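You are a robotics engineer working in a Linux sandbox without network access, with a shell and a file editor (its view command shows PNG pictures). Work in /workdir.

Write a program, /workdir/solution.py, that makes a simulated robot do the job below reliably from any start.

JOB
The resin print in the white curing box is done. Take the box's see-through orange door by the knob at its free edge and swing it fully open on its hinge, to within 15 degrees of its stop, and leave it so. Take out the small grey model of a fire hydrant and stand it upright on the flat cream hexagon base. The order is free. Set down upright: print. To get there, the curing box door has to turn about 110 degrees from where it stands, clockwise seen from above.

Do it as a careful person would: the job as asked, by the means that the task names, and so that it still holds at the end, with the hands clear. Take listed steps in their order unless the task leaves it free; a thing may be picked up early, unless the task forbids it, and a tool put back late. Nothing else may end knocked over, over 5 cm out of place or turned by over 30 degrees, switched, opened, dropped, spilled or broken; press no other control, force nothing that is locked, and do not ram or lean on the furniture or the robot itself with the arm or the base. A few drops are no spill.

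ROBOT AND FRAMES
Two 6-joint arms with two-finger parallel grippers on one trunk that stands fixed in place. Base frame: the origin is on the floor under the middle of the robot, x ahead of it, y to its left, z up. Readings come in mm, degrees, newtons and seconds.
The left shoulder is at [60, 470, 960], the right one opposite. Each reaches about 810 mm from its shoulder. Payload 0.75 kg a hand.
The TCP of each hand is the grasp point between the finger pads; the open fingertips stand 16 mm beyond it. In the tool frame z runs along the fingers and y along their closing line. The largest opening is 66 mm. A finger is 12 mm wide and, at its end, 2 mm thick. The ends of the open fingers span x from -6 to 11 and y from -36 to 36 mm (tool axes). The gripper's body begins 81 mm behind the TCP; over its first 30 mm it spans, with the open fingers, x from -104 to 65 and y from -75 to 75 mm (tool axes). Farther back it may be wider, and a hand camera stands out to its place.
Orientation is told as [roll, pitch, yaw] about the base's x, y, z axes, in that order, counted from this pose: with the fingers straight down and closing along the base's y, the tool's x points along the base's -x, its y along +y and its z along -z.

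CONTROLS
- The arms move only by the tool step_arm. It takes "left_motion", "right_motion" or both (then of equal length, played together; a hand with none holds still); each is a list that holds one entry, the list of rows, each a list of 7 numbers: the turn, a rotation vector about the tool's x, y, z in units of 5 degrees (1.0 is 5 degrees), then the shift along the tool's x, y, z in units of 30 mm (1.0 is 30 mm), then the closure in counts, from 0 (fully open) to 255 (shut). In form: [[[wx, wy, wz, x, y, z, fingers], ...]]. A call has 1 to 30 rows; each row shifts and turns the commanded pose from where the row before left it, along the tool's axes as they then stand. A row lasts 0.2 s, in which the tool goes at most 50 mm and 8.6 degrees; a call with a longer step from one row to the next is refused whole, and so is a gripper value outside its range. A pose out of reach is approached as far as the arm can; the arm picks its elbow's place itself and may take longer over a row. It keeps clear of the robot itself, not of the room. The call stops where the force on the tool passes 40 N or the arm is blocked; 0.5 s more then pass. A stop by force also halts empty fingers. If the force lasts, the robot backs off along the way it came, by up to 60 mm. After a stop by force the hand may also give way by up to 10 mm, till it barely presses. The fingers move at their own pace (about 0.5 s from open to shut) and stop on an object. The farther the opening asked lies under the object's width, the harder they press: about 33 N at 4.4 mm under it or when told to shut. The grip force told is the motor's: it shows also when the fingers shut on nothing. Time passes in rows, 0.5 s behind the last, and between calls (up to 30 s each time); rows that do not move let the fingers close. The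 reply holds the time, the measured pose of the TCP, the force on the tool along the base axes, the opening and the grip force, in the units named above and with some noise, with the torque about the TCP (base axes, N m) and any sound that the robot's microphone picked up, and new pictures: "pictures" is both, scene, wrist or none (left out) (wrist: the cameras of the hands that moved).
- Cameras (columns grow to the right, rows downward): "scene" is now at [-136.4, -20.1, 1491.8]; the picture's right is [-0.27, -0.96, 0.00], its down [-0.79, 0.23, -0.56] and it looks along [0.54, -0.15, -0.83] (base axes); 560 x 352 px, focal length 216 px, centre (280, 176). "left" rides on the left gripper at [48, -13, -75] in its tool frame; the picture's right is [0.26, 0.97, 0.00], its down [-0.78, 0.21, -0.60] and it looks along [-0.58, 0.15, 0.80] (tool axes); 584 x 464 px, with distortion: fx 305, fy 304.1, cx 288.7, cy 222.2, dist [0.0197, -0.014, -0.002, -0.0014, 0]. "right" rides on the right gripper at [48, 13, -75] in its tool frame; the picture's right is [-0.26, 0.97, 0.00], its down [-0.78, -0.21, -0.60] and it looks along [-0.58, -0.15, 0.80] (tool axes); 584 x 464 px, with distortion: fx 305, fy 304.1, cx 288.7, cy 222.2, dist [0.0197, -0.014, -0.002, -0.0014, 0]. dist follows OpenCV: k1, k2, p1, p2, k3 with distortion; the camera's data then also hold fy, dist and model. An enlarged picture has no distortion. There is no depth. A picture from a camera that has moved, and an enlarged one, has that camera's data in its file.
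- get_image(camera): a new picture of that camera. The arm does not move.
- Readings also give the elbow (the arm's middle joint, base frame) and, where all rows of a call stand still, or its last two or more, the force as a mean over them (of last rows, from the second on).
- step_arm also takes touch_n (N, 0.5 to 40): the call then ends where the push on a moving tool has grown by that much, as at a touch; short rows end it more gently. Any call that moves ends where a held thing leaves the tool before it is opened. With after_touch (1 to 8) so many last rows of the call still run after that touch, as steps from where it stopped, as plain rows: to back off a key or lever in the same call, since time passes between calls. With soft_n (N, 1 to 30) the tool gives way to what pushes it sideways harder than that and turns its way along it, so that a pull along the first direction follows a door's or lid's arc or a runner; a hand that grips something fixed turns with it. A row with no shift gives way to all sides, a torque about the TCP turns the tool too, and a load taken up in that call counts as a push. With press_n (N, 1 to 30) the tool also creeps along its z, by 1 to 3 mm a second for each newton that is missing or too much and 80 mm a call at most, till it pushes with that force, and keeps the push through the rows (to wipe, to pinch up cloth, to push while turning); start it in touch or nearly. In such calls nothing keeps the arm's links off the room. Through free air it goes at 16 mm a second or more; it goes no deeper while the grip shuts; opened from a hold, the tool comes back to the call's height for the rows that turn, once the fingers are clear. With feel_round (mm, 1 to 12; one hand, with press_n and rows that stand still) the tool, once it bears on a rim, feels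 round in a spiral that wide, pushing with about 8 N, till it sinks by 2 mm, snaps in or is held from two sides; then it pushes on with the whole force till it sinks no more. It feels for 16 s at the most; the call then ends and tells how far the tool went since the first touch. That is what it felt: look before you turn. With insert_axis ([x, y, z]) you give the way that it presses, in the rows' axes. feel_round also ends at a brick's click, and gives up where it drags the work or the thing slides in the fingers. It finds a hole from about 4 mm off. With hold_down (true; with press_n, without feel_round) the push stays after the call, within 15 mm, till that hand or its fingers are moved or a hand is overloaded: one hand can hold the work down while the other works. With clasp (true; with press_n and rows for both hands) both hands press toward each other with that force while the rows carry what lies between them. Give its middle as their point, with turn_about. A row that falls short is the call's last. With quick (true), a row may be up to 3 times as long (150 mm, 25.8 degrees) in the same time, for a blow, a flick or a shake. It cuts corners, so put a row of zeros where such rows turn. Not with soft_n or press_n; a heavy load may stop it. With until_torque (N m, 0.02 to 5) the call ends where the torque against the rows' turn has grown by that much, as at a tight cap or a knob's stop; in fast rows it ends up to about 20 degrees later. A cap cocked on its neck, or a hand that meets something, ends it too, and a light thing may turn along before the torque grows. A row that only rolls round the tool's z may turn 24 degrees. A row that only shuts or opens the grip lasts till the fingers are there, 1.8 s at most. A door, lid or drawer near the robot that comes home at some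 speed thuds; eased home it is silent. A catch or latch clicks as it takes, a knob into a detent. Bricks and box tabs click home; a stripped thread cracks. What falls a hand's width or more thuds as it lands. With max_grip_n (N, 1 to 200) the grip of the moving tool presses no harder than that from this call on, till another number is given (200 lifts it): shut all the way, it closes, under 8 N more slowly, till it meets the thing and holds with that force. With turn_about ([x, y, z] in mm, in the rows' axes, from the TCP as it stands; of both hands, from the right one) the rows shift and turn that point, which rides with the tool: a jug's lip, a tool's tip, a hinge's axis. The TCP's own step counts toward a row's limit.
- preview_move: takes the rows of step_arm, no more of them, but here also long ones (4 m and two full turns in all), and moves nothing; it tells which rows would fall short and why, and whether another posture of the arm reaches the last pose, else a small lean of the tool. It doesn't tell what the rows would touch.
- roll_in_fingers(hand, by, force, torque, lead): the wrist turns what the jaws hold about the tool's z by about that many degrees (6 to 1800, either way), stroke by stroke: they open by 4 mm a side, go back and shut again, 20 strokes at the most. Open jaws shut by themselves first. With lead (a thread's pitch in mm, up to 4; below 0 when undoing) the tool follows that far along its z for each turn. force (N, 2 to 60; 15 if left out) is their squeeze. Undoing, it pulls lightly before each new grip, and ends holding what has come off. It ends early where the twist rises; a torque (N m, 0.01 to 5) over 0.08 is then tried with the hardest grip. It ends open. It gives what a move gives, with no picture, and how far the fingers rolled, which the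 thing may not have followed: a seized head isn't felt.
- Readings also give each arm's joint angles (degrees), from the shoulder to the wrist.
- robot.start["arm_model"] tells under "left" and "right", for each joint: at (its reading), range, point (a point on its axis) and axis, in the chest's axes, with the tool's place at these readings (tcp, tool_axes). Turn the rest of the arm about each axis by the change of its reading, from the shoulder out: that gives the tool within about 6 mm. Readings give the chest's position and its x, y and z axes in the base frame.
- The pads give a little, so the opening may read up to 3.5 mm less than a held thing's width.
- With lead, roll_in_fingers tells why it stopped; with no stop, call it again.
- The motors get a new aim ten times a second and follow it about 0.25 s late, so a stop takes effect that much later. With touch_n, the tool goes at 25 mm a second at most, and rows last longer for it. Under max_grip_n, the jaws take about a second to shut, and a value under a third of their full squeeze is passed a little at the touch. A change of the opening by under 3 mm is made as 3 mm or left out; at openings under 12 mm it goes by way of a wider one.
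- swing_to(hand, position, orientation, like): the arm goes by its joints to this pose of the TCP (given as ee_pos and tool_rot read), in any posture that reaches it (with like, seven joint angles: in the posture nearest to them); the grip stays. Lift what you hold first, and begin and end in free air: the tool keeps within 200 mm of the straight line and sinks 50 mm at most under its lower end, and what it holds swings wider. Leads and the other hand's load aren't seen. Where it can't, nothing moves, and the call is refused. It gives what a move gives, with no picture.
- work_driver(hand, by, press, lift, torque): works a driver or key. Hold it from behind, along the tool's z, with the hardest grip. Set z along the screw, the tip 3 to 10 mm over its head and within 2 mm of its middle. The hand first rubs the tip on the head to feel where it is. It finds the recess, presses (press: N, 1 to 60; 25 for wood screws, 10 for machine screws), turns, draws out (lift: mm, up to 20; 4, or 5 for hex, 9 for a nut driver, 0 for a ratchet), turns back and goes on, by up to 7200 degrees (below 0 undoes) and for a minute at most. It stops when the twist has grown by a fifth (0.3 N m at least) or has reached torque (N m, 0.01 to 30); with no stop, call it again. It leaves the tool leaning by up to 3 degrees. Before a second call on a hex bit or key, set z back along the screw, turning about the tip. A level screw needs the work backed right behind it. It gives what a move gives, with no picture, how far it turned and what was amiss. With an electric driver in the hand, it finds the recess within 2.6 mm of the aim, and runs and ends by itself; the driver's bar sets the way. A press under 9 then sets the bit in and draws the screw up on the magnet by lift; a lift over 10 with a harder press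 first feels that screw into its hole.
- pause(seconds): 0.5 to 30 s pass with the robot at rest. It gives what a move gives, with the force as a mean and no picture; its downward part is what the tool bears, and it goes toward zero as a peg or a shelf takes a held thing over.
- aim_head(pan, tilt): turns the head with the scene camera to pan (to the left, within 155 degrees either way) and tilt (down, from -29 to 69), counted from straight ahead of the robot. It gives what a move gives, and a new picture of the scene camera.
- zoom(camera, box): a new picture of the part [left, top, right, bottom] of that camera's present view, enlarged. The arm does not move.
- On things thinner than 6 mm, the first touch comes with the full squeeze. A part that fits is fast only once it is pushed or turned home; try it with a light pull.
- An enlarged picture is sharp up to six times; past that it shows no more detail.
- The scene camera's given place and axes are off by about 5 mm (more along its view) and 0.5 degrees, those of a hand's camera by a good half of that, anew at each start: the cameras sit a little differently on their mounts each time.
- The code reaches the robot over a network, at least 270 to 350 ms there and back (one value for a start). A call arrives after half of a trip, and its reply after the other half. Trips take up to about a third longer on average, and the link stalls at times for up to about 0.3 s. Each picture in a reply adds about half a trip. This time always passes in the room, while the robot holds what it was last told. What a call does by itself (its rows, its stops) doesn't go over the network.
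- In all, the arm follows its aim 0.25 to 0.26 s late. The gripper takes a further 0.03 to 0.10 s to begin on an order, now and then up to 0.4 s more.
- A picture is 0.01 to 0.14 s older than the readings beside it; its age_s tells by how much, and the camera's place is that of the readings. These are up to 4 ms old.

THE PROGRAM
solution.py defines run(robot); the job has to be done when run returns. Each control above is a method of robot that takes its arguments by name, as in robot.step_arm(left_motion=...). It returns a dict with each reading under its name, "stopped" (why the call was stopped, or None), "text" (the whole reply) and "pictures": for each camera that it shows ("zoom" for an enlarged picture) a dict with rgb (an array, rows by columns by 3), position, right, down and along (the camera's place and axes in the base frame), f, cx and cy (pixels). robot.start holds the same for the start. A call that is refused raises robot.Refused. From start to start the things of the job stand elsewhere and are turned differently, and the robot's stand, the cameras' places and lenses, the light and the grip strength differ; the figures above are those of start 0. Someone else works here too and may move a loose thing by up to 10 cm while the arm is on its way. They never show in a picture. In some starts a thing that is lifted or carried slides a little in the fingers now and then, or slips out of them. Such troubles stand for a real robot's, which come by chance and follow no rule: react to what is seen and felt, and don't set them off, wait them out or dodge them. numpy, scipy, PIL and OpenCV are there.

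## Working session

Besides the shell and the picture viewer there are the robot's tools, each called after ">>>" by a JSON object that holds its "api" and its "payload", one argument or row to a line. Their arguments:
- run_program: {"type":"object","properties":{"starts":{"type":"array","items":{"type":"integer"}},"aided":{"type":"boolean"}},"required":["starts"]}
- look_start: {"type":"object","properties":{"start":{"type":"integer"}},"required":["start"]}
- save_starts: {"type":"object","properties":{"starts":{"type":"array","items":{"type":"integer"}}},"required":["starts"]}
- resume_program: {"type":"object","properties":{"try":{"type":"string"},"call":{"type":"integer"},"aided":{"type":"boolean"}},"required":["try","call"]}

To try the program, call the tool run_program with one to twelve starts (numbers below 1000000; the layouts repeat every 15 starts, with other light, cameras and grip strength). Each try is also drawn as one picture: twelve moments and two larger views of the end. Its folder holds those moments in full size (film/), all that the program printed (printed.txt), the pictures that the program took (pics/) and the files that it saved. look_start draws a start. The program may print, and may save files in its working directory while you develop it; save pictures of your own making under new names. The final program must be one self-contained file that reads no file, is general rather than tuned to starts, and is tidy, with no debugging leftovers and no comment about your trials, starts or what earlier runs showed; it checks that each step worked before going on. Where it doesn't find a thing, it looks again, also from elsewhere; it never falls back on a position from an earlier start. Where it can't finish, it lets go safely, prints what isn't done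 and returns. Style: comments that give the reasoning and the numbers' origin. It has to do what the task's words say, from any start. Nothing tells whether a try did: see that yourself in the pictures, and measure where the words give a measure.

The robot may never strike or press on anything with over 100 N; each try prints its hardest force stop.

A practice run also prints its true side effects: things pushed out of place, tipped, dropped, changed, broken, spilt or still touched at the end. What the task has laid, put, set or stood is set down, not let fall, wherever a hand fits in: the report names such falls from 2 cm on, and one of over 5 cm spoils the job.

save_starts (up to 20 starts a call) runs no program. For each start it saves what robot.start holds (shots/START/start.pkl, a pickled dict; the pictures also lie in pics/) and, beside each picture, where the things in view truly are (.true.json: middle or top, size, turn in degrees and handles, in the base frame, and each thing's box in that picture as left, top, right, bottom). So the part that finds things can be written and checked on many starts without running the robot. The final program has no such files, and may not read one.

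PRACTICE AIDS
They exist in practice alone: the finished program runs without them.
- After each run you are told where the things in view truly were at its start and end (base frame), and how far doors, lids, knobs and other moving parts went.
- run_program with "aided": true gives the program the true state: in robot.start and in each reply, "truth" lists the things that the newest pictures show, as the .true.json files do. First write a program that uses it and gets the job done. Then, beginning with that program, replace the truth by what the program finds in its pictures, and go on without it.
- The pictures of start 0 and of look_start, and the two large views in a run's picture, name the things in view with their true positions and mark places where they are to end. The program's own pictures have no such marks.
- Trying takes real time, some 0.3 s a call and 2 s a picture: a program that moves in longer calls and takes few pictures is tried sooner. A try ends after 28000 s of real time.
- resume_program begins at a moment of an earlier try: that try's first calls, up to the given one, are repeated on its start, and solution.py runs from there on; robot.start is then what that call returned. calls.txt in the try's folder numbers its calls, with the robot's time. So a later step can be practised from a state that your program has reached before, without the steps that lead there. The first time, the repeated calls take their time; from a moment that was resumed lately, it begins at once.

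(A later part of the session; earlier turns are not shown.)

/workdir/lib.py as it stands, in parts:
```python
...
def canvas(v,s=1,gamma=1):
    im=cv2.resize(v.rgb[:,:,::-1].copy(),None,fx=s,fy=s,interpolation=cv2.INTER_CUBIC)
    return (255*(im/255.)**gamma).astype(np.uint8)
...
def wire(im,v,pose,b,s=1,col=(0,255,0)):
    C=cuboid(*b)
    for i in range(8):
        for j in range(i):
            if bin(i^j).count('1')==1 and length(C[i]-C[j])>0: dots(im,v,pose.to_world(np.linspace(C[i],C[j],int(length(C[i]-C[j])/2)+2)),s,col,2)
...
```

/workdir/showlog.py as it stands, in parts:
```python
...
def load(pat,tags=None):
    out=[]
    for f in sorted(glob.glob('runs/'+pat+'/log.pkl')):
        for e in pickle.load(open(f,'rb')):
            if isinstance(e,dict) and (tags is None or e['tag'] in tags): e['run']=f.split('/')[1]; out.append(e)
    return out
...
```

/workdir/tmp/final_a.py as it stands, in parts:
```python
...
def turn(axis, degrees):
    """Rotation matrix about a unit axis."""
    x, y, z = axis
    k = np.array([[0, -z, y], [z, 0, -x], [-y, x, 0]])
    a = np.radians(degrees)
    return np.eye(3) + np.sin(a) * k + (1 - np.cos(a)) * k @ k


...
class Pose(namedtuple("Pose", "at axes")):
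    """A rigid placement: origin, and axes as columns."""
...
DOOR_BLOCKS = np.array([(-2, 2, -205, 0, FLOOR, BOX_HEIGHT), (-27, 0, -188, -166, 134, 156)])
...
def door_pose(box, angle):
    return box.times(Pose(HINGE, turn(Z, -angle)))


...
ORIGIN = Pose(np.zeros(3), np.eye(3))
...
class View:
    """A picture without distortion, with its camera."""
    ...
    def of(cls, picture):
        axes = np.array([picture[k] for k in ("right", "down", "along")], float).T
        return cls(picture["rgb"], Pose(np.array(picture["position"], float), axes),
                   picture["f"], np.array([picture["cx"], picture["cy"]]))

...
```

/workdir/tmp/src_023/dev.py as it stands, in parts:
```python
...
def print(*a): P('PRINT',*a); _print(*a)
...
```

>>> {"api": "run_program", "payload": {
  "starts": [30,31,32,33,34,35,36,37,38,39,40,41]
}}

```text
start 30: the program ran to its end; ended at 174 s after 84 calls; force stops 0; side effects: none; picture: runs/024_start30/film.png
truly, at the start (base frame, mm): curing box door middle [473.0, -27.0, 906.0], turned to 0.0 degrees (shut 0.0, open 110.0); bare hexagon base middle [618.0, -214.0, 767.0], turned -30.0 degrees; curing box middle [544.0, 49.0, 877.0], turned 45.0 degrees
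truly, at the end (base frame, mm): curing box door middle [311.0, -6.0, 906.0], turned to 104.8 degrees (shut 0.0, open 110.0); hydrant print middle [620.0, -213.0, 802.0], turned 10.0 degrees; bare hexagon base middle [618.0, -214.0, 767.0], turned -30.0 degrees
truly, parts that move: curing box door turns from 0 (shut) to 110 (open) degrees: 0 at the start, 0 to 104.8 on the way, 104.8 at the end; start key slides from 0 (shut) to 2 (open) mm: -0 at the start, -0 to -0 on the way, -0 at the end; shaker switch turns from -9 (shut) to 9 (open) degrees: -9 at the start, -9 to -9 on the way, -9 at the end; shaker cup slides from 0 (shut) to 4 (open) mm: -0 at the start, -0 to -0 on the way, -0 at the end; turntable switch turns from -9 (shut) to 9 (open) degrees: -9 at the start, -9 to -9 on the way, -9 at the end; curing plate turns from 0 (shut) to 360 (open) degrees: 0 at the start, -0.4 to 0.3 on the way, -0 at the end
The door is open, and the print stands on the base.

start 31: the program ran to its end; ended at 245 s after 96 calls; force stops 0; side effects: none; picture: runs/024_start31/film.png
truly, at the start (base frame, mm): curing box door middle [509.0, -63.0, 906.0], turned to 0.0 degrees (shut 0.0, open 110.0); bare hexagon base middle [725.0, -289.0, 767.0], turned -119.0 degrees; curing box middle [580.0, 14.0, 877.0], turned 45.0 degrees
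truly, at the end (base frame, mm): curing box door middle [345.0, -36.0, 906.0], turned to 106.2 degrees (shut 0.0, open 110.0); hydrant print middle [725.0, -286.0, 802.0], turned 33.0 degrees; bare hexagon base middle [725.0, -289.0, 767.0], turned -119.0 degrees
truly, parts that move: curing box door turns from 0 (shut) to 110 (open) degrees: 0 at the start, 0 to 106.2 on the way, 106.2 at the end; start key slides from 0 (shut) to 2 (open) mm: -0 at the start, -0 to -0 on the way, -0 at the end; shaker switch turns from -9 (shut) to 9 (open) degrees: -9 at the start, -9 to -9 on the way, -9 at the end; shaker cup slides from 0 (shut) to 4 (open) mm: -0 at the start, -0 to -0 on the way, -0 at the end; turntable switch turns from -9 (shut) to 9 (open) degrees: -9 at the start, -9 to -9 on the way, -9 at the end; curing plate turns from 0 (shut) to 360 (open) degrees: 0.1 at the start, 0.1 to 0.4 on the way, 0.4 at the end; turntable platter turns from 0 (shut) to 360 (open) degrees: -0 at the start, -0 to -0 on the way, -0 at the end
The print is not where it stood; backing out to look again.
The door is open, and the print stands on the base.

start 32: the program ran to its end; ended at 166 s after 79 calls; force stops 0; side effects: none; picture: runs/024_start32/film.png
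truly, at the start (base frame, mm): curing box door middle [465.0, -4.0, 906.0], turned to 0.0 degrees (shut 0.0, open 110.0); bare hexagon base middle [512.0, -172.0, 767.0], turned -169.0 degrees; curing box middle [570.0, 0.0, 877.0], turned 0.0 degrees
truly, at the end (base frame, mm): curing box door middle [366.0, 124.0, 906.0], turned to 103.7 degrees (shut 0.0, open 110.0); hydrant print middle [510.0, -169.0, 802.0], turned 30.0 degrees; bare hexagon base middle [512.0, -172.0, 767.0], turned -169.0 degrees
truly, parts that move: curing box door turns from 0 (shut) to 110 (open) degrees: 0 at the start, 0 to 103.7 on the way, 103.7 at the end; start key slides from 0 (shut) to 2 (open) mm: -0 at the start, -0 to -0 on the way, -0 at the end; shaker switch turns from -9 (shut) to 9 (open) degrees: -9 at the start, -9 to -9 on the way, -9 at the end; shaker cup slides from 0 (shut) to 4 (open) mm: -0 at the start, -0 to -0 on the way, -0 at the end; turntable switch turns from -9 (shut) to 9 (open) degrees: -9 at the start, -9 to -9 on the way, -9 at the end; curing plate turns from 0 (shut) to 360 (open) degrees: 0 at the start, 0 to 0.4 on the way, 0.4 at the end
The door is open, and the print stands on the base.

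start 33: the program ran to its end; ended at 170 s after 83 calls; force stops 0; side effects: none; picture: runs/024_start33/film.png
truly, at the start (base frame, mm): curing box door middle [509.0, -63.0, 906.0], turned to 0.0 degrees (shut 0.0, open 110.0); bare hexagon base middle [660.0, -188.0, 767.0], turned -44.0 degrees; curing box middle [580.0, 14.0, 877.0], turned 45.0 degrees; start key middle [551.0, -99.0, 793.0], slid to -0.0 (shut 0.0, open 2.0)
truly, at the end (base frame, mm): curing box door middle [347.0, -39.0, 906.0], turned to 106.0 degrees (shut 0.0, open 110.0); hydrant print middle [660.0, -187.0, 802.0], turned 60.0 degrees; bare hexagon base middle [660.0, -188.0, 767.0], turned -44.0 degrees
truly, parts that move: curing box door turns from 0 (shut) to 110 (open) degrees: 0 at the start, 0 to 106 on the way, 106 at the end; start key slides from 0 (shut) to 2 (open) mm: -0 at the start, -0 to -0 on the way, -0 at the end; shaker switch turns from -9 (shut) to 9 (open) degrees: -9 at the start, -9 to -9 on the way, -9 at the end; shaker cup slides from 0 (shut) to 4 (open) mm: -0 at the start, -0 to -0 on the way, -0 at the end; turntable switch turns from -9 (shut) to 9 (open) degrees: -9 at the start, -9 to -9 on the way, -9 at the end; curing plate turns from 0 (shut) to 360 (open) degrees: -1.5 at the start, -1.5 to -0.7 on the way, -0.9 at the end
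The door is open, and the print stands on the base.

start 34: the program ran to its end; ended at 232 s after 104 calls; force stops 0; side effects: none; picture: runs/024_start34/film.png
truly, at the start (base frame, mm): curing box door middle [438.0, 8.0, 906.0], turned to 0.0 degrees (shut 0.0, open 110.0); bare hexagon base middle [669.0, -267.0, 767.0], turned -21.0 degrees; curing box middle [509.0, 85.0, 877.0], turned 45.0 degrees
truly, at the end (base frame, mm): curing box door middle [275.0, 31.0, 906.0], turned to 105.7 degrees (shut 0.0, open 110.0); hydrant print middle [671.0, -269.0, 802.0], turned 7.0 degrees; bare hexagon base middle [669.0, -267.0, 767.0], turned -21.0 degrees
truly, parts that move: curing box door turns from 0 (shut) to 110 (open) degrees: 0 at the start, 0 to 105.7 on the way, 105.7 at the end; start key slides from 0 (shut) to 2 (open) mm: -0 at the start, -0 to -0 on the way, -0 at the end; shaker switch turns from -9 (shut) to 9 (open) degrees: -9 at the start, -9 to -9 on the way, -9 at the end; shaker cup slides from 0 (shut) to 4 (open) mm: -0 at the start, -0 to -0 on the way, -0 at the end; turntable switch turns from -9 (shut) to 9 (open) degrees: -9 at the start, -9 to -9 on the way, -9 at the end; curing plate turns from 0 (shut) to 360 (open) degrees: 0 at the start, 0 to 0.1 on the way, 0 at the end; turntable platter turns from 0 (shut) to 360 (open) degrees: -0 at the start, -0 to -0 on the way, -0 at the end
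The print is not where it stood; backing out to look again.
The door is open, and the print stands on the base.

start 35: the program ran to its end; ended at 195 s after 94 calls; force stops 0; side effects: none; picture: runs/024_start35/film.png
truly, at the start (base frame, mm): curing box door middle [509.0, -63.0, 906.0], turned to 0.0 degrees (shut 0.0, open 110.0); hydrant print middle [543.0, -20.0, 851.0], turned 45.0 degrees; bare hexagon base middle [624.0, -200.0, 767.0], turned 116.0 degrees; curing box middle [580.0, 14.0, 877.0], turned 45.0 degrees; start key middle [551.0, -99.0, 793.0], slid to -0.0 (shut 0.0, open 2.0)
truly, at the end (base frame, mm): curing box door middle [343.0, -37.0, 906.0], turned to 108.4 degrees (shut 0.0, open 110.0); hydrant print middle [624.0, -199.0, 802.0], turned 77.0 degrees; bare hexagon base middle [624.0, -200.0, 767.0], turned 116.0 degrees
truly, parts that move: curing box door turns from 0 (shut) to 110 (open) degrees: 0 at the start, 0 to 108.4 on the way, 108.4 at the end; start key slides from 0 (shut) to 2 (open) mm: -0 at the start, -0 to -0 on the way, -0 at the end; shaker switch turns from -9 (shut) to 9 (open) degrees: -9 at the start, -9 to -9 on the way, -9 at the end; shaker cup slides from 0 (shut) to 4 (open) mm: -0 at the start, -0 to -0 on the way, -0 at the end; turntable switch turns from -9 (shut) to 9 (open) degrees: -9 at the start, -9 to -9 on the way, -9 at the end; curing plate turns from 0 (shut) to 360 (open) degrees: -0 at the start, -0.2 to 0.8 on the way, 0.7 at the end
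Trouble: the fingers missed the knob.
The door is open, and the print stands on the base.

start 36: the program ran to its end; ended at 186 s after 87 calls; force stops 0; side effects: none; picture: runs/024_start36/film.png
truly, at the start (base frame, mm): curing box door middle [465.0, -104.0, 906.0], turned to 0.0 degrees (shut 0.0, open 110.0); bare hexagon base middle [506.0, -349.0, 767.0], turned 138.0 degrees; curing box middle [570.0, -100.0, 877.0], turned 0.0 degrees; rough round base middle [660.0, -295.0, 764.0], turned 0.0 degrees; unpainted plaque middle [665.0, -370.0, 762.0], turned -84.0 degrees
truly, at the end (base frame, mm): curing box door middle [364.0, 27.0, 906.0], turned to 103.4 degrees (shut 0.0, open 110.0); hydrant print middle [506.0, -346.0, 802.0], turned 0.0 degrees; bare hexagon base middle [506.0, -349.0, 767.0], turned 138.0 degrees
truly, parts that move: curing box door turns from 0 (shut) to 110 (open) degrees: 0 at the start, 0 to 103.4 on the way, 103.4 at the end; start key slides from 0 (shut) to 2 (open) mm: -0 at the start, -0 to -0 on the way, -0 at the end; shaker switch turns from -9 (shut) to 9 (open) degrees: -9 at the start, -9 to -9 on the way, -9 at the end; shaker cup slides from 0 (shut) to 4 (open) mm: -0 at the start, -0 to -0 on the way, -0 at the end; turntable switch turns from -9 (shut) to 9 (open) degrees: -9 at the start, -9 to -9 on the way, -9 at the end; curing plate turns from 0 (shut) to 360 (open) degrees: -0.2 at the start, -0.2 to 1 on the way, 1 at the end
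The door is open, and the print stands on the base.

start 37: the program ran to its end; ended at 553 s after 215 calls; force stops 0; side effects: none; picture: runs/024_start37/film.png
truly, at the start (base frame, mm): curing box door middle [544.0, -27.0, 906.0], turned to 0.0 degrees (shut 0.0, open 110.0); bare hexagon base middle [702.0, -229.0, 767.0], turned -72.0 degrees; curing box middle [615.0, 49.0, 877.0], turned 45.0 degrees; start key middle [587.0, -64.0, 793.0], slid to -0.0 (shut 0.0, open 2.0)
truly, at the end (base frame, mm): curing box door middle [380.0, -3.0, 906.0], turned to 104.8 degrees (shut 0.0, open 110.0); hydrant print middle [702.0, -235.0, 802.0], turned 167.0 degrees; bare hexagon base middle [702.0, -229.0, 767.0], turned -72.0 degrees
truly, parts that move: curing box door turns from 0 (shut) to 110 (open) degrees: 0 at the start, 0 to 104.8 on the way, 104.8 at the end; start key slides from 0 (shut) to 2 (open) mm: -0 at the start, -0 to -0 on the way, -0 at the end; shaker switch turns from -9 (shut) to 9 (open) degrees: -9 at the start, -9 to -9 on the way, -9 at the end; shaker cup slides from 0 (shut) to 4 (open) mm: -0 at the start, -0 to -0 on the way, -0 at the end; turntable switch turns from -9 (shut) to 9 (open) degrees: -9 at the start, -9 to -9 on the way, -9 at the end; curing plate turns from 0 (shut) to 360 (open) degrees: 0.2 at the start, -0.1 to 0.7 on the way, 0.6 at the end
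Trouble: the right arm stopped in row 11 (right hand): the held thing left the tool; the commanded pose is now the measured one.
Trouble: the hand does not reach the base.
Trouble: the hand does not reach the base.
The door is open, and the print stands on the base.

start 38: the program ran to its end; ended at 179 s after 84 calls; force stops 0; side effects: none; picture: runs/024_start38/film.png
truly, at the start (base frame, mm): curing box door middle [473.0, -27.0, 906.0], turned to 0.0 degrees (shut 0.0, open 110.0); hydrant print middle [508.0, 16.0, 851.0], turned 45.0 degrees; bare hexagon base middle [514.0, -161.0, 767.0], turned 22.0 degrees; curing box middle [544.0, 49.0, 877.0], turned 45.0 degrees
truly, at the end (base frame, mm): curing box door middle [309.0, -1.0, 906.0], turned to 108.2 degrees (shut 0.0, open 110.0); hydrant print middle [515.0, -159.0, 802.0], turned 14.0 degrees; bare hexagon base middle [514.0, -161.0, 767.0], turned 22.0 degrees
truly, parts that move: curing box door turns from 0 (shut) to 110 (open) degrees: 0 at the start, 0 to 108.2 on the way, 108.2 at the end; start key slides from 0 (shut) to 2 (open) mm: -0 at the start, -0 to -0 on the way, -0 at the end; shaker switch turns from -9 (shut) to 9 (open) degrees: -9 at the start, -9 to -9 on the way, -9 at the end; shaker cup slides from 0 (shut) to 4 (open) mm: -0 at the start, -0 to -0 on the way, -0 at the end; turntable switch turns from -9 (shut) to 9 (open) degrees: -9 at the start, -9 to -9 on the way, -9 at the end; curing plate turns from 0 (shut) to 360 (open) degrees: 0.1 at the start, -0 to 0.5 on the way, 0.4 at the end
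Trouble: it found no way there; nothing moved.
The door is open, and the print stands on the base.

start 39: the program ran to its end; ended at 360 s after 148 calls; force stops 0; side effects: none; picture: runs/024_start39/film.png
truly, at the start (base frame, mm): curing box door middle [473.0, -27.0, 906.0], turned to 0.0 degrees (shut 0.0, open 110.0); bare hexagon base middle [622.0, -263.0, 767.0], turned 133.0 degrees; curing box middle [544.0, 49.0, 877.0], turned 45.0 degrees; curing plate middle [544.0, 49.0, 821.0], turned to 0.0 degrees (shut 0.0, open 360.0)
truly, at the end (base frame, mm): curing box door middle [312.0, -7.0, 906.0], turned to 104.5 degrees (shut 0.0, open 110.0); hydrant print middle [622.0, -262.0, 802.0], turned 24.0 degrees; bare hexagon base middle [622.0, -263.0, 767.0], turned 133.0 degrees
truly, parts that move: curing box door turns from 0 (shut) to 110 (open) degrees: 0 at the start, 0 to 104.5 on the way, 104.5 at the end; curing plate turns from 0 (shut) to 360 (open) degrees: 0 at the start, -0.1 to 0.8 on the way, -0 at the end; start key slides from 0 (shut) to 2 (open) mm: -0 at the start, -0 to -0 on the way, -0 at the end; shaker switch turns from -9 (shut) to 9 (open) degrees: -9 at the start, -9 to -9 on the way, -9 at the end; shaker cup slides from 0 (shut) to 4 (open) mm: -0 at the start, -0 to -0 on the way, -0 at the end; turntable switch turns from -9 (shut) to 9 (open) degrees: -9 at the start, -9 to -9 on the way, -9 at the end
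The door is open, and the print stands on the base.

start 40: the program ran to its end; ended at 181 s after 85 calls; force stops 0; side effects: none; picture: runs/024_start40/film.png
truly, at the start (base frame, mm): curing box door middle [473.0, 43.0, 906.0], turned to 0.0 degrees (shut 0.0, open 110.0); bare hexagon base middle [624.0, -184.0, 767.0], turned 26.0 degrees; start key middle [516.0, 7.0, 793.0], slid to -0.0 (shut 0.0, open 2.0); curing box middle [544.0, 120.0, 877.0], turned 45.0 degrees
truly, at the end (base frame, mm): curing box door middle [313.0, 62.0, 906.0], turned to 106.0 degrees (shut 0.0, open 110.0); hydrant print middle [624.0, -182.0, 802.0], turned 3.0 degrees; bare hexagon base middle [624.0, -184.0, 767.0], turned 26.0 degrees
truly, parts that move: curing box door turns from 0 (shut) to 110 (open) degrees: 0 at the start, 0 to 106 on the way, 106 at the end; start key slides from 0 (shut) to 2 (open) mm: -0 at the start, -0 to -0 on the way, -0 at the end; shaker switch turns from -9 (shut) to 9 (open) degrees: -9 at the start, -9 to -9 on the way, -9 at the end; shaker cup slides from 0 (shut) to 4 (open) mm: -0 at the start, -0 to -0 on the way, -0 at the end; turntable switch turns from -9 (shut) to 9 (open) degrees: -9 at the start, -9 to -9 on the way, -9 at the end; curing plate turns from 0 (shut) to 360 (open) degrees: -1.6 at the start, -1.6 to -0.6 on the way, -0.6 at the end
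The door is open, and the print stands on the base.

start 41: the program ran to its end; ended at 175 s after 80 calls; force stops 0; side effects: none; picture: runs/024_start41/film.png
truly, at the start (base frame, mm): curing box door middle [515.0, -54.0, 906.0], turned to 0.0 degrees (shut 0.0, open 110.0); bare hexagon base middle [602.0, -325.0, 767.0], turned -162.0 degrees; start key middle [520.0, -110.0, 793.0], slid to -0.0 (shut 0.0, open 2.0); curing box middle [620.0, -50.0, 877.0], turned 0.0 degrees
truly, at the end (base frame, mm): curing box door middle [416.0, 73.0, 906.0], turned to 103.2 degrees (shut 0.0, open 110.0); hydrant print middle [602.0, -322.0, 802.0], turned -4.0 degrees; bare hexagon base middle [602.0, -325.0, 767.0], turned -162.0 degrees
truly, parts that move: curing box door turns from 0 (shut) to 110 (open) degrees: 0 at the start, 0 to 103.2 on the way, 103.2 at the end; start key slides from 0 (shut) to 2 (open) mm: -0 at the start, -0 to -0 on the way, -0 at the end; shaker switch turns from -9 (shut) to 9 (open) degrees: -9 at the start, -9 to -9 on the way, -9 at the end; shaker cup slides from 0 (shut) to 4 (open) mm: -0 at the start, -0 to -0 on the way, -0 at the end; turntable switch turns from -9 (shut) to 9 (open) degrees: -9 at the start, -9 to -9 on the way, -9 at the end; curing plate turns from 0 (shut) to 360 (open) degrees: 0 at the start, 0 to 1.1 on the way, 1.1 at the end
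The door is open, and the print stands on the base.
```

View /workdir/runs/024_start37/film.png

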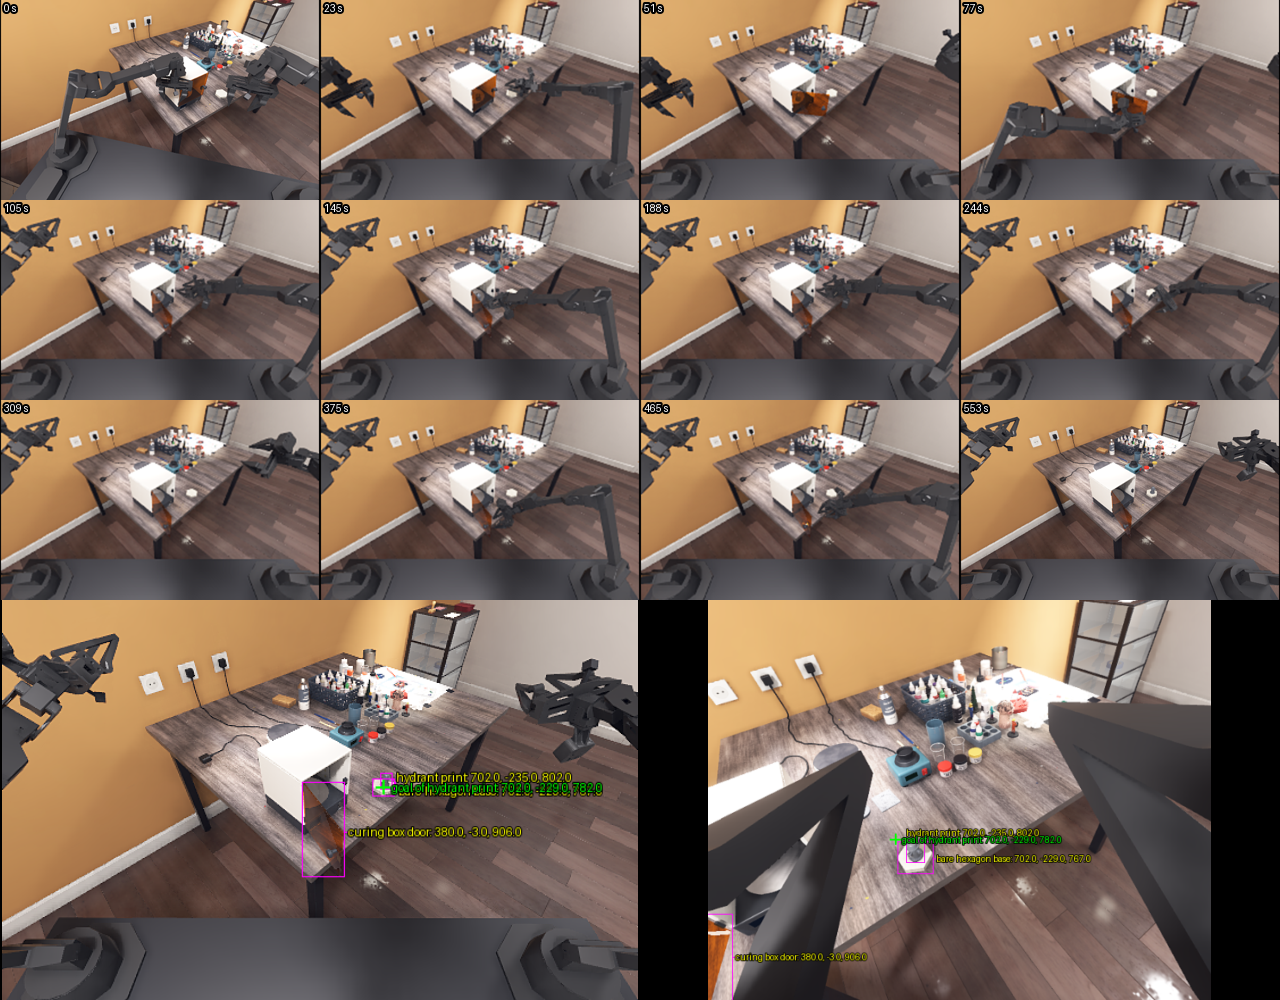

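```bash
cd /workdir && for s in 35 38; do echo == $s; head -40 runs/024_start$s/calls.txt | cut -c1-170; done; ls runs/024_start35 runs/024_start35/pics | head -60
```

```text
== 35
1 4.8 s step_arm
2 9.0 s step_arm
3 10.4 s aim_head
4 10.9 s zoom
5 11.5 s zoom
6 17.2 s swing_to
7 22.4 s step_arm
8 22.8 s zoom
9 25.1 s step_arm
10 25.4 s zoom
11 27.1 s step_arm
12 27.4 s zoom
13 29.3 s step_arm
14 31.7 s step_arm
15 34.8 s step_arm
16 37.0 s step_arm
17 38.4 s step_arm
18 40.6 s step_arm
19 47.5 s step_arm
20 48.9 s step_arm
21 49.2 s zoom
22 53.9 s swing_to
23 60.4 s step_arm
24 60.7 s zoom
25 63.2 s step_arm
26 63.5 s zoom
27 65.4 s step_arm
28 65.8 s zoom
29 67.3 s step_arm
30 67.6 s zoom
31 69.5 s step_arm
32 71.2 s step_arm
33 73.4 s step_arm
34 80.3 s step_arm
35 80.7 s zoom
36 82.8 s swing_to
37 88.8 s step_arm
38 89.1 s zoom
39 91.4 s step_arm
40 91.8 s zoom
== 38
1 4.5 s step_arm
2 9.1 s step_arm
3 10.7 s aim_head
4 11.1 s zoom
5 11.8 s zoom
6 17.4 s swing_to
7 22.6 s step_arm
8 22.9 s zoom
9 25.0 s step_arm
10 25.4 s zoom
11 27.3 s step_arm
12 27.6 s zoom
13 29.6 s step_arm
14 32.4 s step_arm
15 35.2 s step_arm
16 37.4 s step_arm
17 39.7 s step_arm
18 41.9 s step_arm
19 48.8 s step_arm
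20 50.6 s step_arm
21 50.9 s zoom
22 52.9 s zoom
23 58.1 s swing_to
24 65.0 s step_arm
25 66.6 s step_arm
26 66.9 s zoom
27 69.0 s step_arm
28 69.4 s zoom
29 71.2 s step_arm
30 71.6 s zoom
31 73.3 s step_arm
32 75.5 s step_arm
33 77.7 s step_arm
34 80.5 s step_arm
35 82.2 s step_arm
36 84.5 s step_arm
37 91.4 s step_arm
38 92.8 s step_arm
39 93.1 s zoom
40 94.9 s aim_head
runs/024_start35:
calls.txt
film
film.png
pics
printed.txt
solution.py

runs/024_start35/pics:
000_left.json
000_left.png
000_right.json
000_right.png
000_scene.json
000_scene.png
004_scene.json
004_scene.png
005_zoom.json
005_zoom.png
006_zoom.json
006_zoom.png
011_zoom.json
011_zoom.png
013_zoom.json
013_zoom.png
015_zoom.json
015_zoom.png
028_zoom.json
028_zoom.png
033_zoom.json
033_zoom.png
035_zoom.json
035_zoom.png
038_zoom.json
038_zoom.png
040_zoom.json
040_zoom.png
047_zoom.json
047_zoom.png
051_zoom.json
051_zoom.png
053_zoom.json
053_zoom.png
055_zoom.json
055_zoom.png
069_zoom.json
069_zoom.png
070_scene.json
070_scene.png
071_zoom.json
071_zoom.png
072_zoom.json
072_zoom.png
073_zoom.json
073_zoom.png
077_zoom.json
077_zoom.png
080_zoom.json
080_zoom.png
082_zoom.json
```

>>> {"api": "look_start", "payload": {
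  "start": 43
}}

```text
time_s: 0.0
left_ee_pos: [338.4, 426.1, 1096.7]
left_tool_rot: [0.0, 0.4, -0.1]
left_wrist_force: [-0.9, -0.3, -0.8]
left_torque: [-0.04, -0.02, 0.03]
left_opening: 65.9
left_grasp_force: 0.0
left_joint angles: [8.9, -14.1, 0.0, 98.2, 0.1, 96.3, 8.7]
left_elbow: [44.8, 472.0, 1264.9]
right_ee_pos: [396.0, -470.2, 1036.1]
right_tool_rot: [0.0, 0.5, 0.1]
right_wrist_force: [-0.9, -0.5, -0.2]
right_torque: [-0.01, 0.0, 0.0]
right_opening: 65.9
right_grasp_force: 0.1
right_joint angles: [-0.1, -3.9, 0.0, 99.1, 0.0, 85.3, -0.2]
right_elbow: [98.8, -469.8, 1262.9]
chest position: [0.0, 0.1, 959.9]
chest axes: [[1.0, -0.0001, 0.0], [0.0001, 1.0, 0.0], [0.0, 0.0, 1.0]]
head pan, tilt: [27.8, 59.2]
pictures: runs/025_start43/pics/000_scene.png, runs/025_start43/pics/000_right.png, runs/025_start43/pics/000_left.png
```

View /workdir/runs/025_start43/pics/000_scene.png

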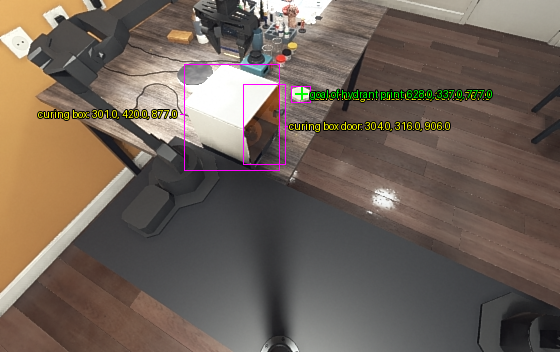

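```bash
cd /workdir && python - <<'E'
import cv2,numpy as np
ims=[cv2.imread(f'runs/024_start35/pics/{n}_zoom.png') for n in ('028','033','035','038','040','047','051','053')]
ims=[cv2.resize(i,(400,318)) for i in ims]
cv2.imwrite('tmp/m.png',np.vstack([np.hstack(ims[:4]),np.hstack(ims[4:])]))
E
```

```text
(no output)
```

View /workdir/tmp/m.png

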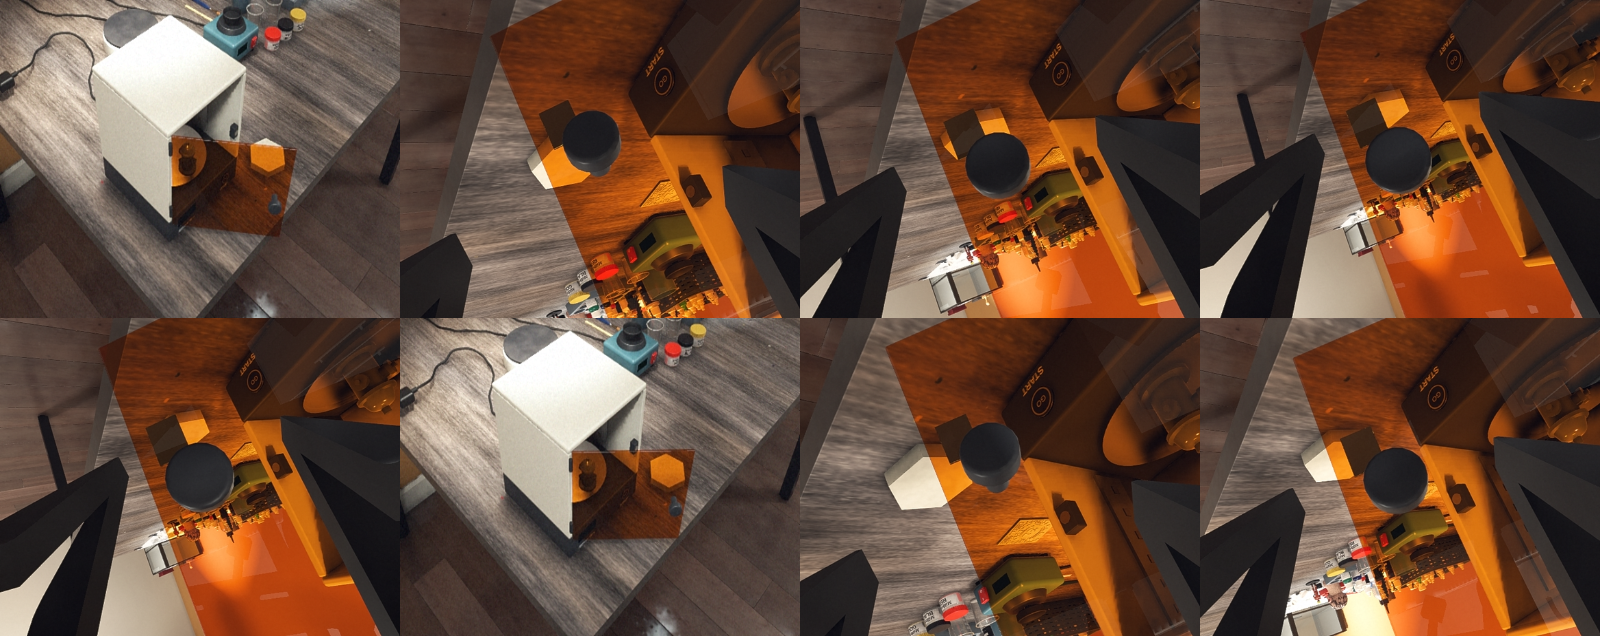

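>>> {"api": "save_starts", "payload": {
  "starts": [13,28,43,58,73,88]
}}

```text
start 13: the simulator could not run this start; take another
start 28: the simulator could not run this start; take another
shots/43: start.pkl, pics/000_scene.true.json, pics/000_right.true.json, pics/000_left.true.json
start 58: the simulator could not run this start; take another
start 73: the simulator could not run this start; take another
start 88: the simulator could not run this start; take another
```

```bash
cd /workdir && ls shots; cat shots/43/pics/*scene*.true.json | head -60
```

```text
0
1
10
11
12
14
2
3
4
43
5
6
7
8
9
{"time_s": 0.0, "things": [{"name": "curing box door", "centre": [304.0, 316.0, 906.0], "handles": [[378.0, 294.0, 905.0]], "moves": "turns", "axis": [0.0, 0.0, -1.0], "pivot": [201.0, 317.0, 900.0], "now": 0.0, "shut_open": [0.0, 110.0], "box": [243, 84, 285, 164]}, {"name": "bare hexagon base", "centre": [628.0, 337.0, 767.0], "size": [84.0, 73.0, 14.0], "yaw": 20.0, "tilt": 0, "foot_top_z": [760.0, 774.0], "box": [291, 86, 310, 102]}, {"name": "curing box", "centre": [301.0, 420.0, 877.0], "size": [201.0, 200.0, 235.0], "yaw": 89.0, "tilt": 0, "foot_top_z": [760.0, 995.0], "box": [184, 64, 279, 170]}, {"name": "unpainted plaque", "centre": [570.0, 515.0, 762.0], "size": [61.0, 74.0, 4.0], "yaw": 6.0, "tilt": 0, "foot_top_z": [760.0, 764.0]}]}
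```

>>> {"api": "save_starts", "payload": {
  "starts": [103,118,133,148,163,178,193,208,223,238,253,268,283,298,313,328,343,358,373,388]
}}

```text
shots/103: start.pkl, pics/000_scene.true.json, pics/000_right.true.json, pics/000_left.true.json
start 118: the simulator could not run this start; take another
shots/133: start.pkl, pics/000_scene.true.json, pics/000_right.true.json, pics/000_left.true.json
shots/148: start.pkl, pics/000_scene.true.json, pics/000_right.true.json, pics/000_left.true.json
start 163: the simulator could not run this start; take another
start 178: the simulator could not run this start; take another
start 193: the simulator could not run this start; take another
shots/208: start.pkl, pics/000_scene.true.json, pics/000_right.true.json, pics/000_left.true.json
start 223: the simulator could not run this start; take another
start 238: the simulator could not run this start; take another
start 253: the simulator could not run this start; take another
shots/268: start.pkl, pics/000_scene.true.json, pics/000_right.true.json, pics/000_left.true.json
shots/283: start.pkl, pics/000_scene.true.json, pics/000_right.true.json, pics/000_left.true.json
start 298: the simulator could not run this start; take another
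start 313: the simulator could not run this start; take another
shots/328: start.pkl, pics/000_scene.true.json, pics/000_right.true.json, pics/000_left.true.json
shots/343: start.pkl, pics/000_scene.true.json, pics/000_right.true.json, pics/000_left.true.json
start 358: the simulator could not run this start; take another
shots/373: start.pkl, pics/000_scene.true.json, pics/000_right.true.json, pics/000_left.true.json
shots/388: start.pkl, pics/000_scene.true.json, pics/000_right.true.json, pics/000_left.true.json
```

```bash
cd /workdir && cat > t20.py <<'E'
from lib import *
s=pickle.load(open('shots/43/start.pkl','rb'))
for side in ('left','right'):
    m=s['arm_model'][side]
    for j in m['joints'] if isinstance(m,dict) and 'joints' in m else m: print(side,j)
v=View.of(s['pictures']['scene']); im=canvas(v,3)
box=Pose(np.array([301,420,760.]),turn(Z,89))
wire(im,v,ORIGIN,(-400,180,-700,700,835,835),3,(0,255,0))
wire(im,v,door_pose(box,110),DOOR_BLOCKS[0],3,(255,0,255))
cv2.imwrite('tmp/m.png',im)
E
python t20.py
```

```text
left at
left range
left point
left axis
left slides
left tcp
left tool_axes
right at
right range
right point
right axis
right slides
right tcp
right tool_axes
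```

View /workdir/tmp/m.png

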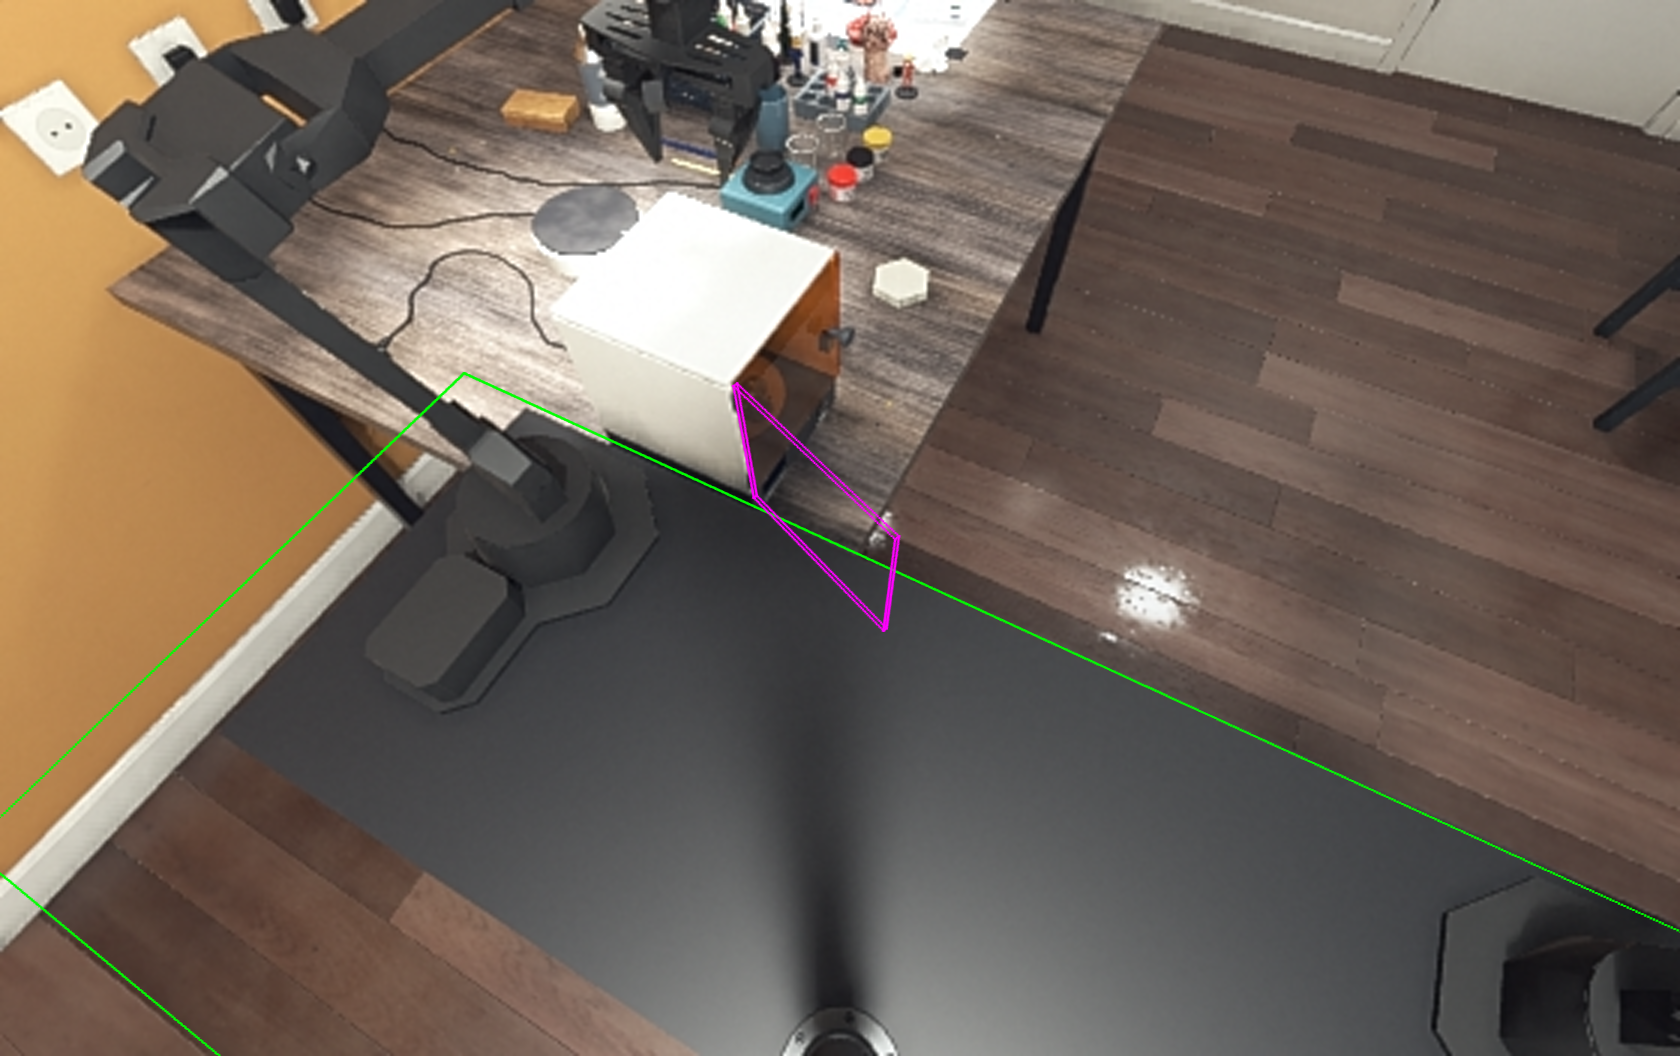

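```bash
cd /workdir && cat > t20.py <<'E'
from lib import *
import json
ims=[]
for k in (43,103,133,148,208,268,283,328,343,373,388):
    s=pickle.load(open(f'shots/{k}/start.pkl','rb'))
    T={}
    for c in ('scene','left','right'):
        for o in json.load(open(f'shots/{k}/pics/000_{c}.true.json'))['things']: T[o['name']]=o
    print(k,[(n[:12],o['centre'],o.get('yaw')) for n,o in T.items() if n in('curing box','bare hexagon base')],s['left_ee_pos'],s['right_ee_pos'])
    ims.append(s['pictures']['scene']['rgb'][:,:,::-1])
ims.append(ims[0]*0)
cv2.imwrite('tmp/m.png',np.vstack([np.hstack(ims[i:i+3]) for i in range(0,12,3)]))
for side in ('left','right'): print(s['arm_model'][side]['range'])
E
python t20.py
```

```text
43 [('bare hexagon', [628.0, 337.0, 767.0], 20.0), ('curing box', [301.0, 420.0, 877.0], 89.0)] [338.4, 426.1, 1096.7] [396.0, -470.2, 1036.1]
103 [('bare hexagon', [628.0, 337.0, 767.0], 20.0), ('curing box', [301.0, 419.0, 877.0], 90.0)] [268.4, 394.6, 1106.4] [395.8, -470.3, 1036.3]
133 [('bare hexagon', [628.0, 337.0, 767.0], 20.0), ('curing box', [301.0, 420.0, 877.0], 90.0)] [372.3, 403.3, 1127.1] [396.0, -470.3, 1036.3]
148 [('bare hexagon', [628.0, 337.0, 767.0], 20.0), ('curing box', [301.0, 421.0, 877.0], 89.0)] [351.5, 469.6, 1109.7] [395.8, -470.4, 1036.5]
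208 [('bare hexagon', [628.0, 337.0, 767.0], 20.0), ('curing box', [301.0, 420.0, 877.0], 89.0)] [316.9, 384.4, 1084.9] [395.7, -470.3, 1036.2]
268 [('bare hexagon', [628.0, 337.0, 767.0], 20.0), ('curing box', [302.0, 421.0, 877.0], 89.0)] [352.9, 444.5, 1072.0] [395.7, -470.2, 1036.2]
283 [('bare hexagon', [628.0, 337.0, 767.0], 20.0), ('curing box', [301.0, 420.0, 877.0], 89.0)] [284.7, 434.4, 1112.3] [396.0, -470.4, 1036.4]
328 [('bare hexagon', [628.0, 337.0, 767.0], 20.0), ('curing box', [301.0, 421.0, 877.0], 89.0)] [354.5, 460.8, 1131.9] [395.8, -470.4, 1036.1]
343 [('bare hexagon', [628.0, 337.0, 767.0], 20.0), ('curing box', [301.0, 420.0, 877.0], 90.0)] [400.5, 414.6, 1097.4] [395.8, -470.1, 1036.3]
373 [('bare hexagon', [628.0, 337.0, 767.0], 20.0), ('curing box', [301.0, 420.0, 877.0], 90.0)] [292.7, 429.3, 1103.2] [396.0, -470.4, 1036.3]
388 [('bare hexagon', [628.0, 337.0, 767.0], 20.0), ('curing box', [301.0, 420.0, 877.0], 89.0)] [316.5, 453.4, 1138.8] [396.0, -470.4, 1036.5]
[[-175.0, 175.0], [-104.0, 70.0], [0.0, 0.0], [2.0, 178.0], [-175.0, 175.0], [-105.0, 126.0], [-175.0, 175.0]]
[[-175.0, 175.0], [-104.0, 70.0], [0.0, 0.0], [2.0, 178.0], [-175.0, 175.0], [-105.0, 126.0], [-175.0, 175.0]]
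```

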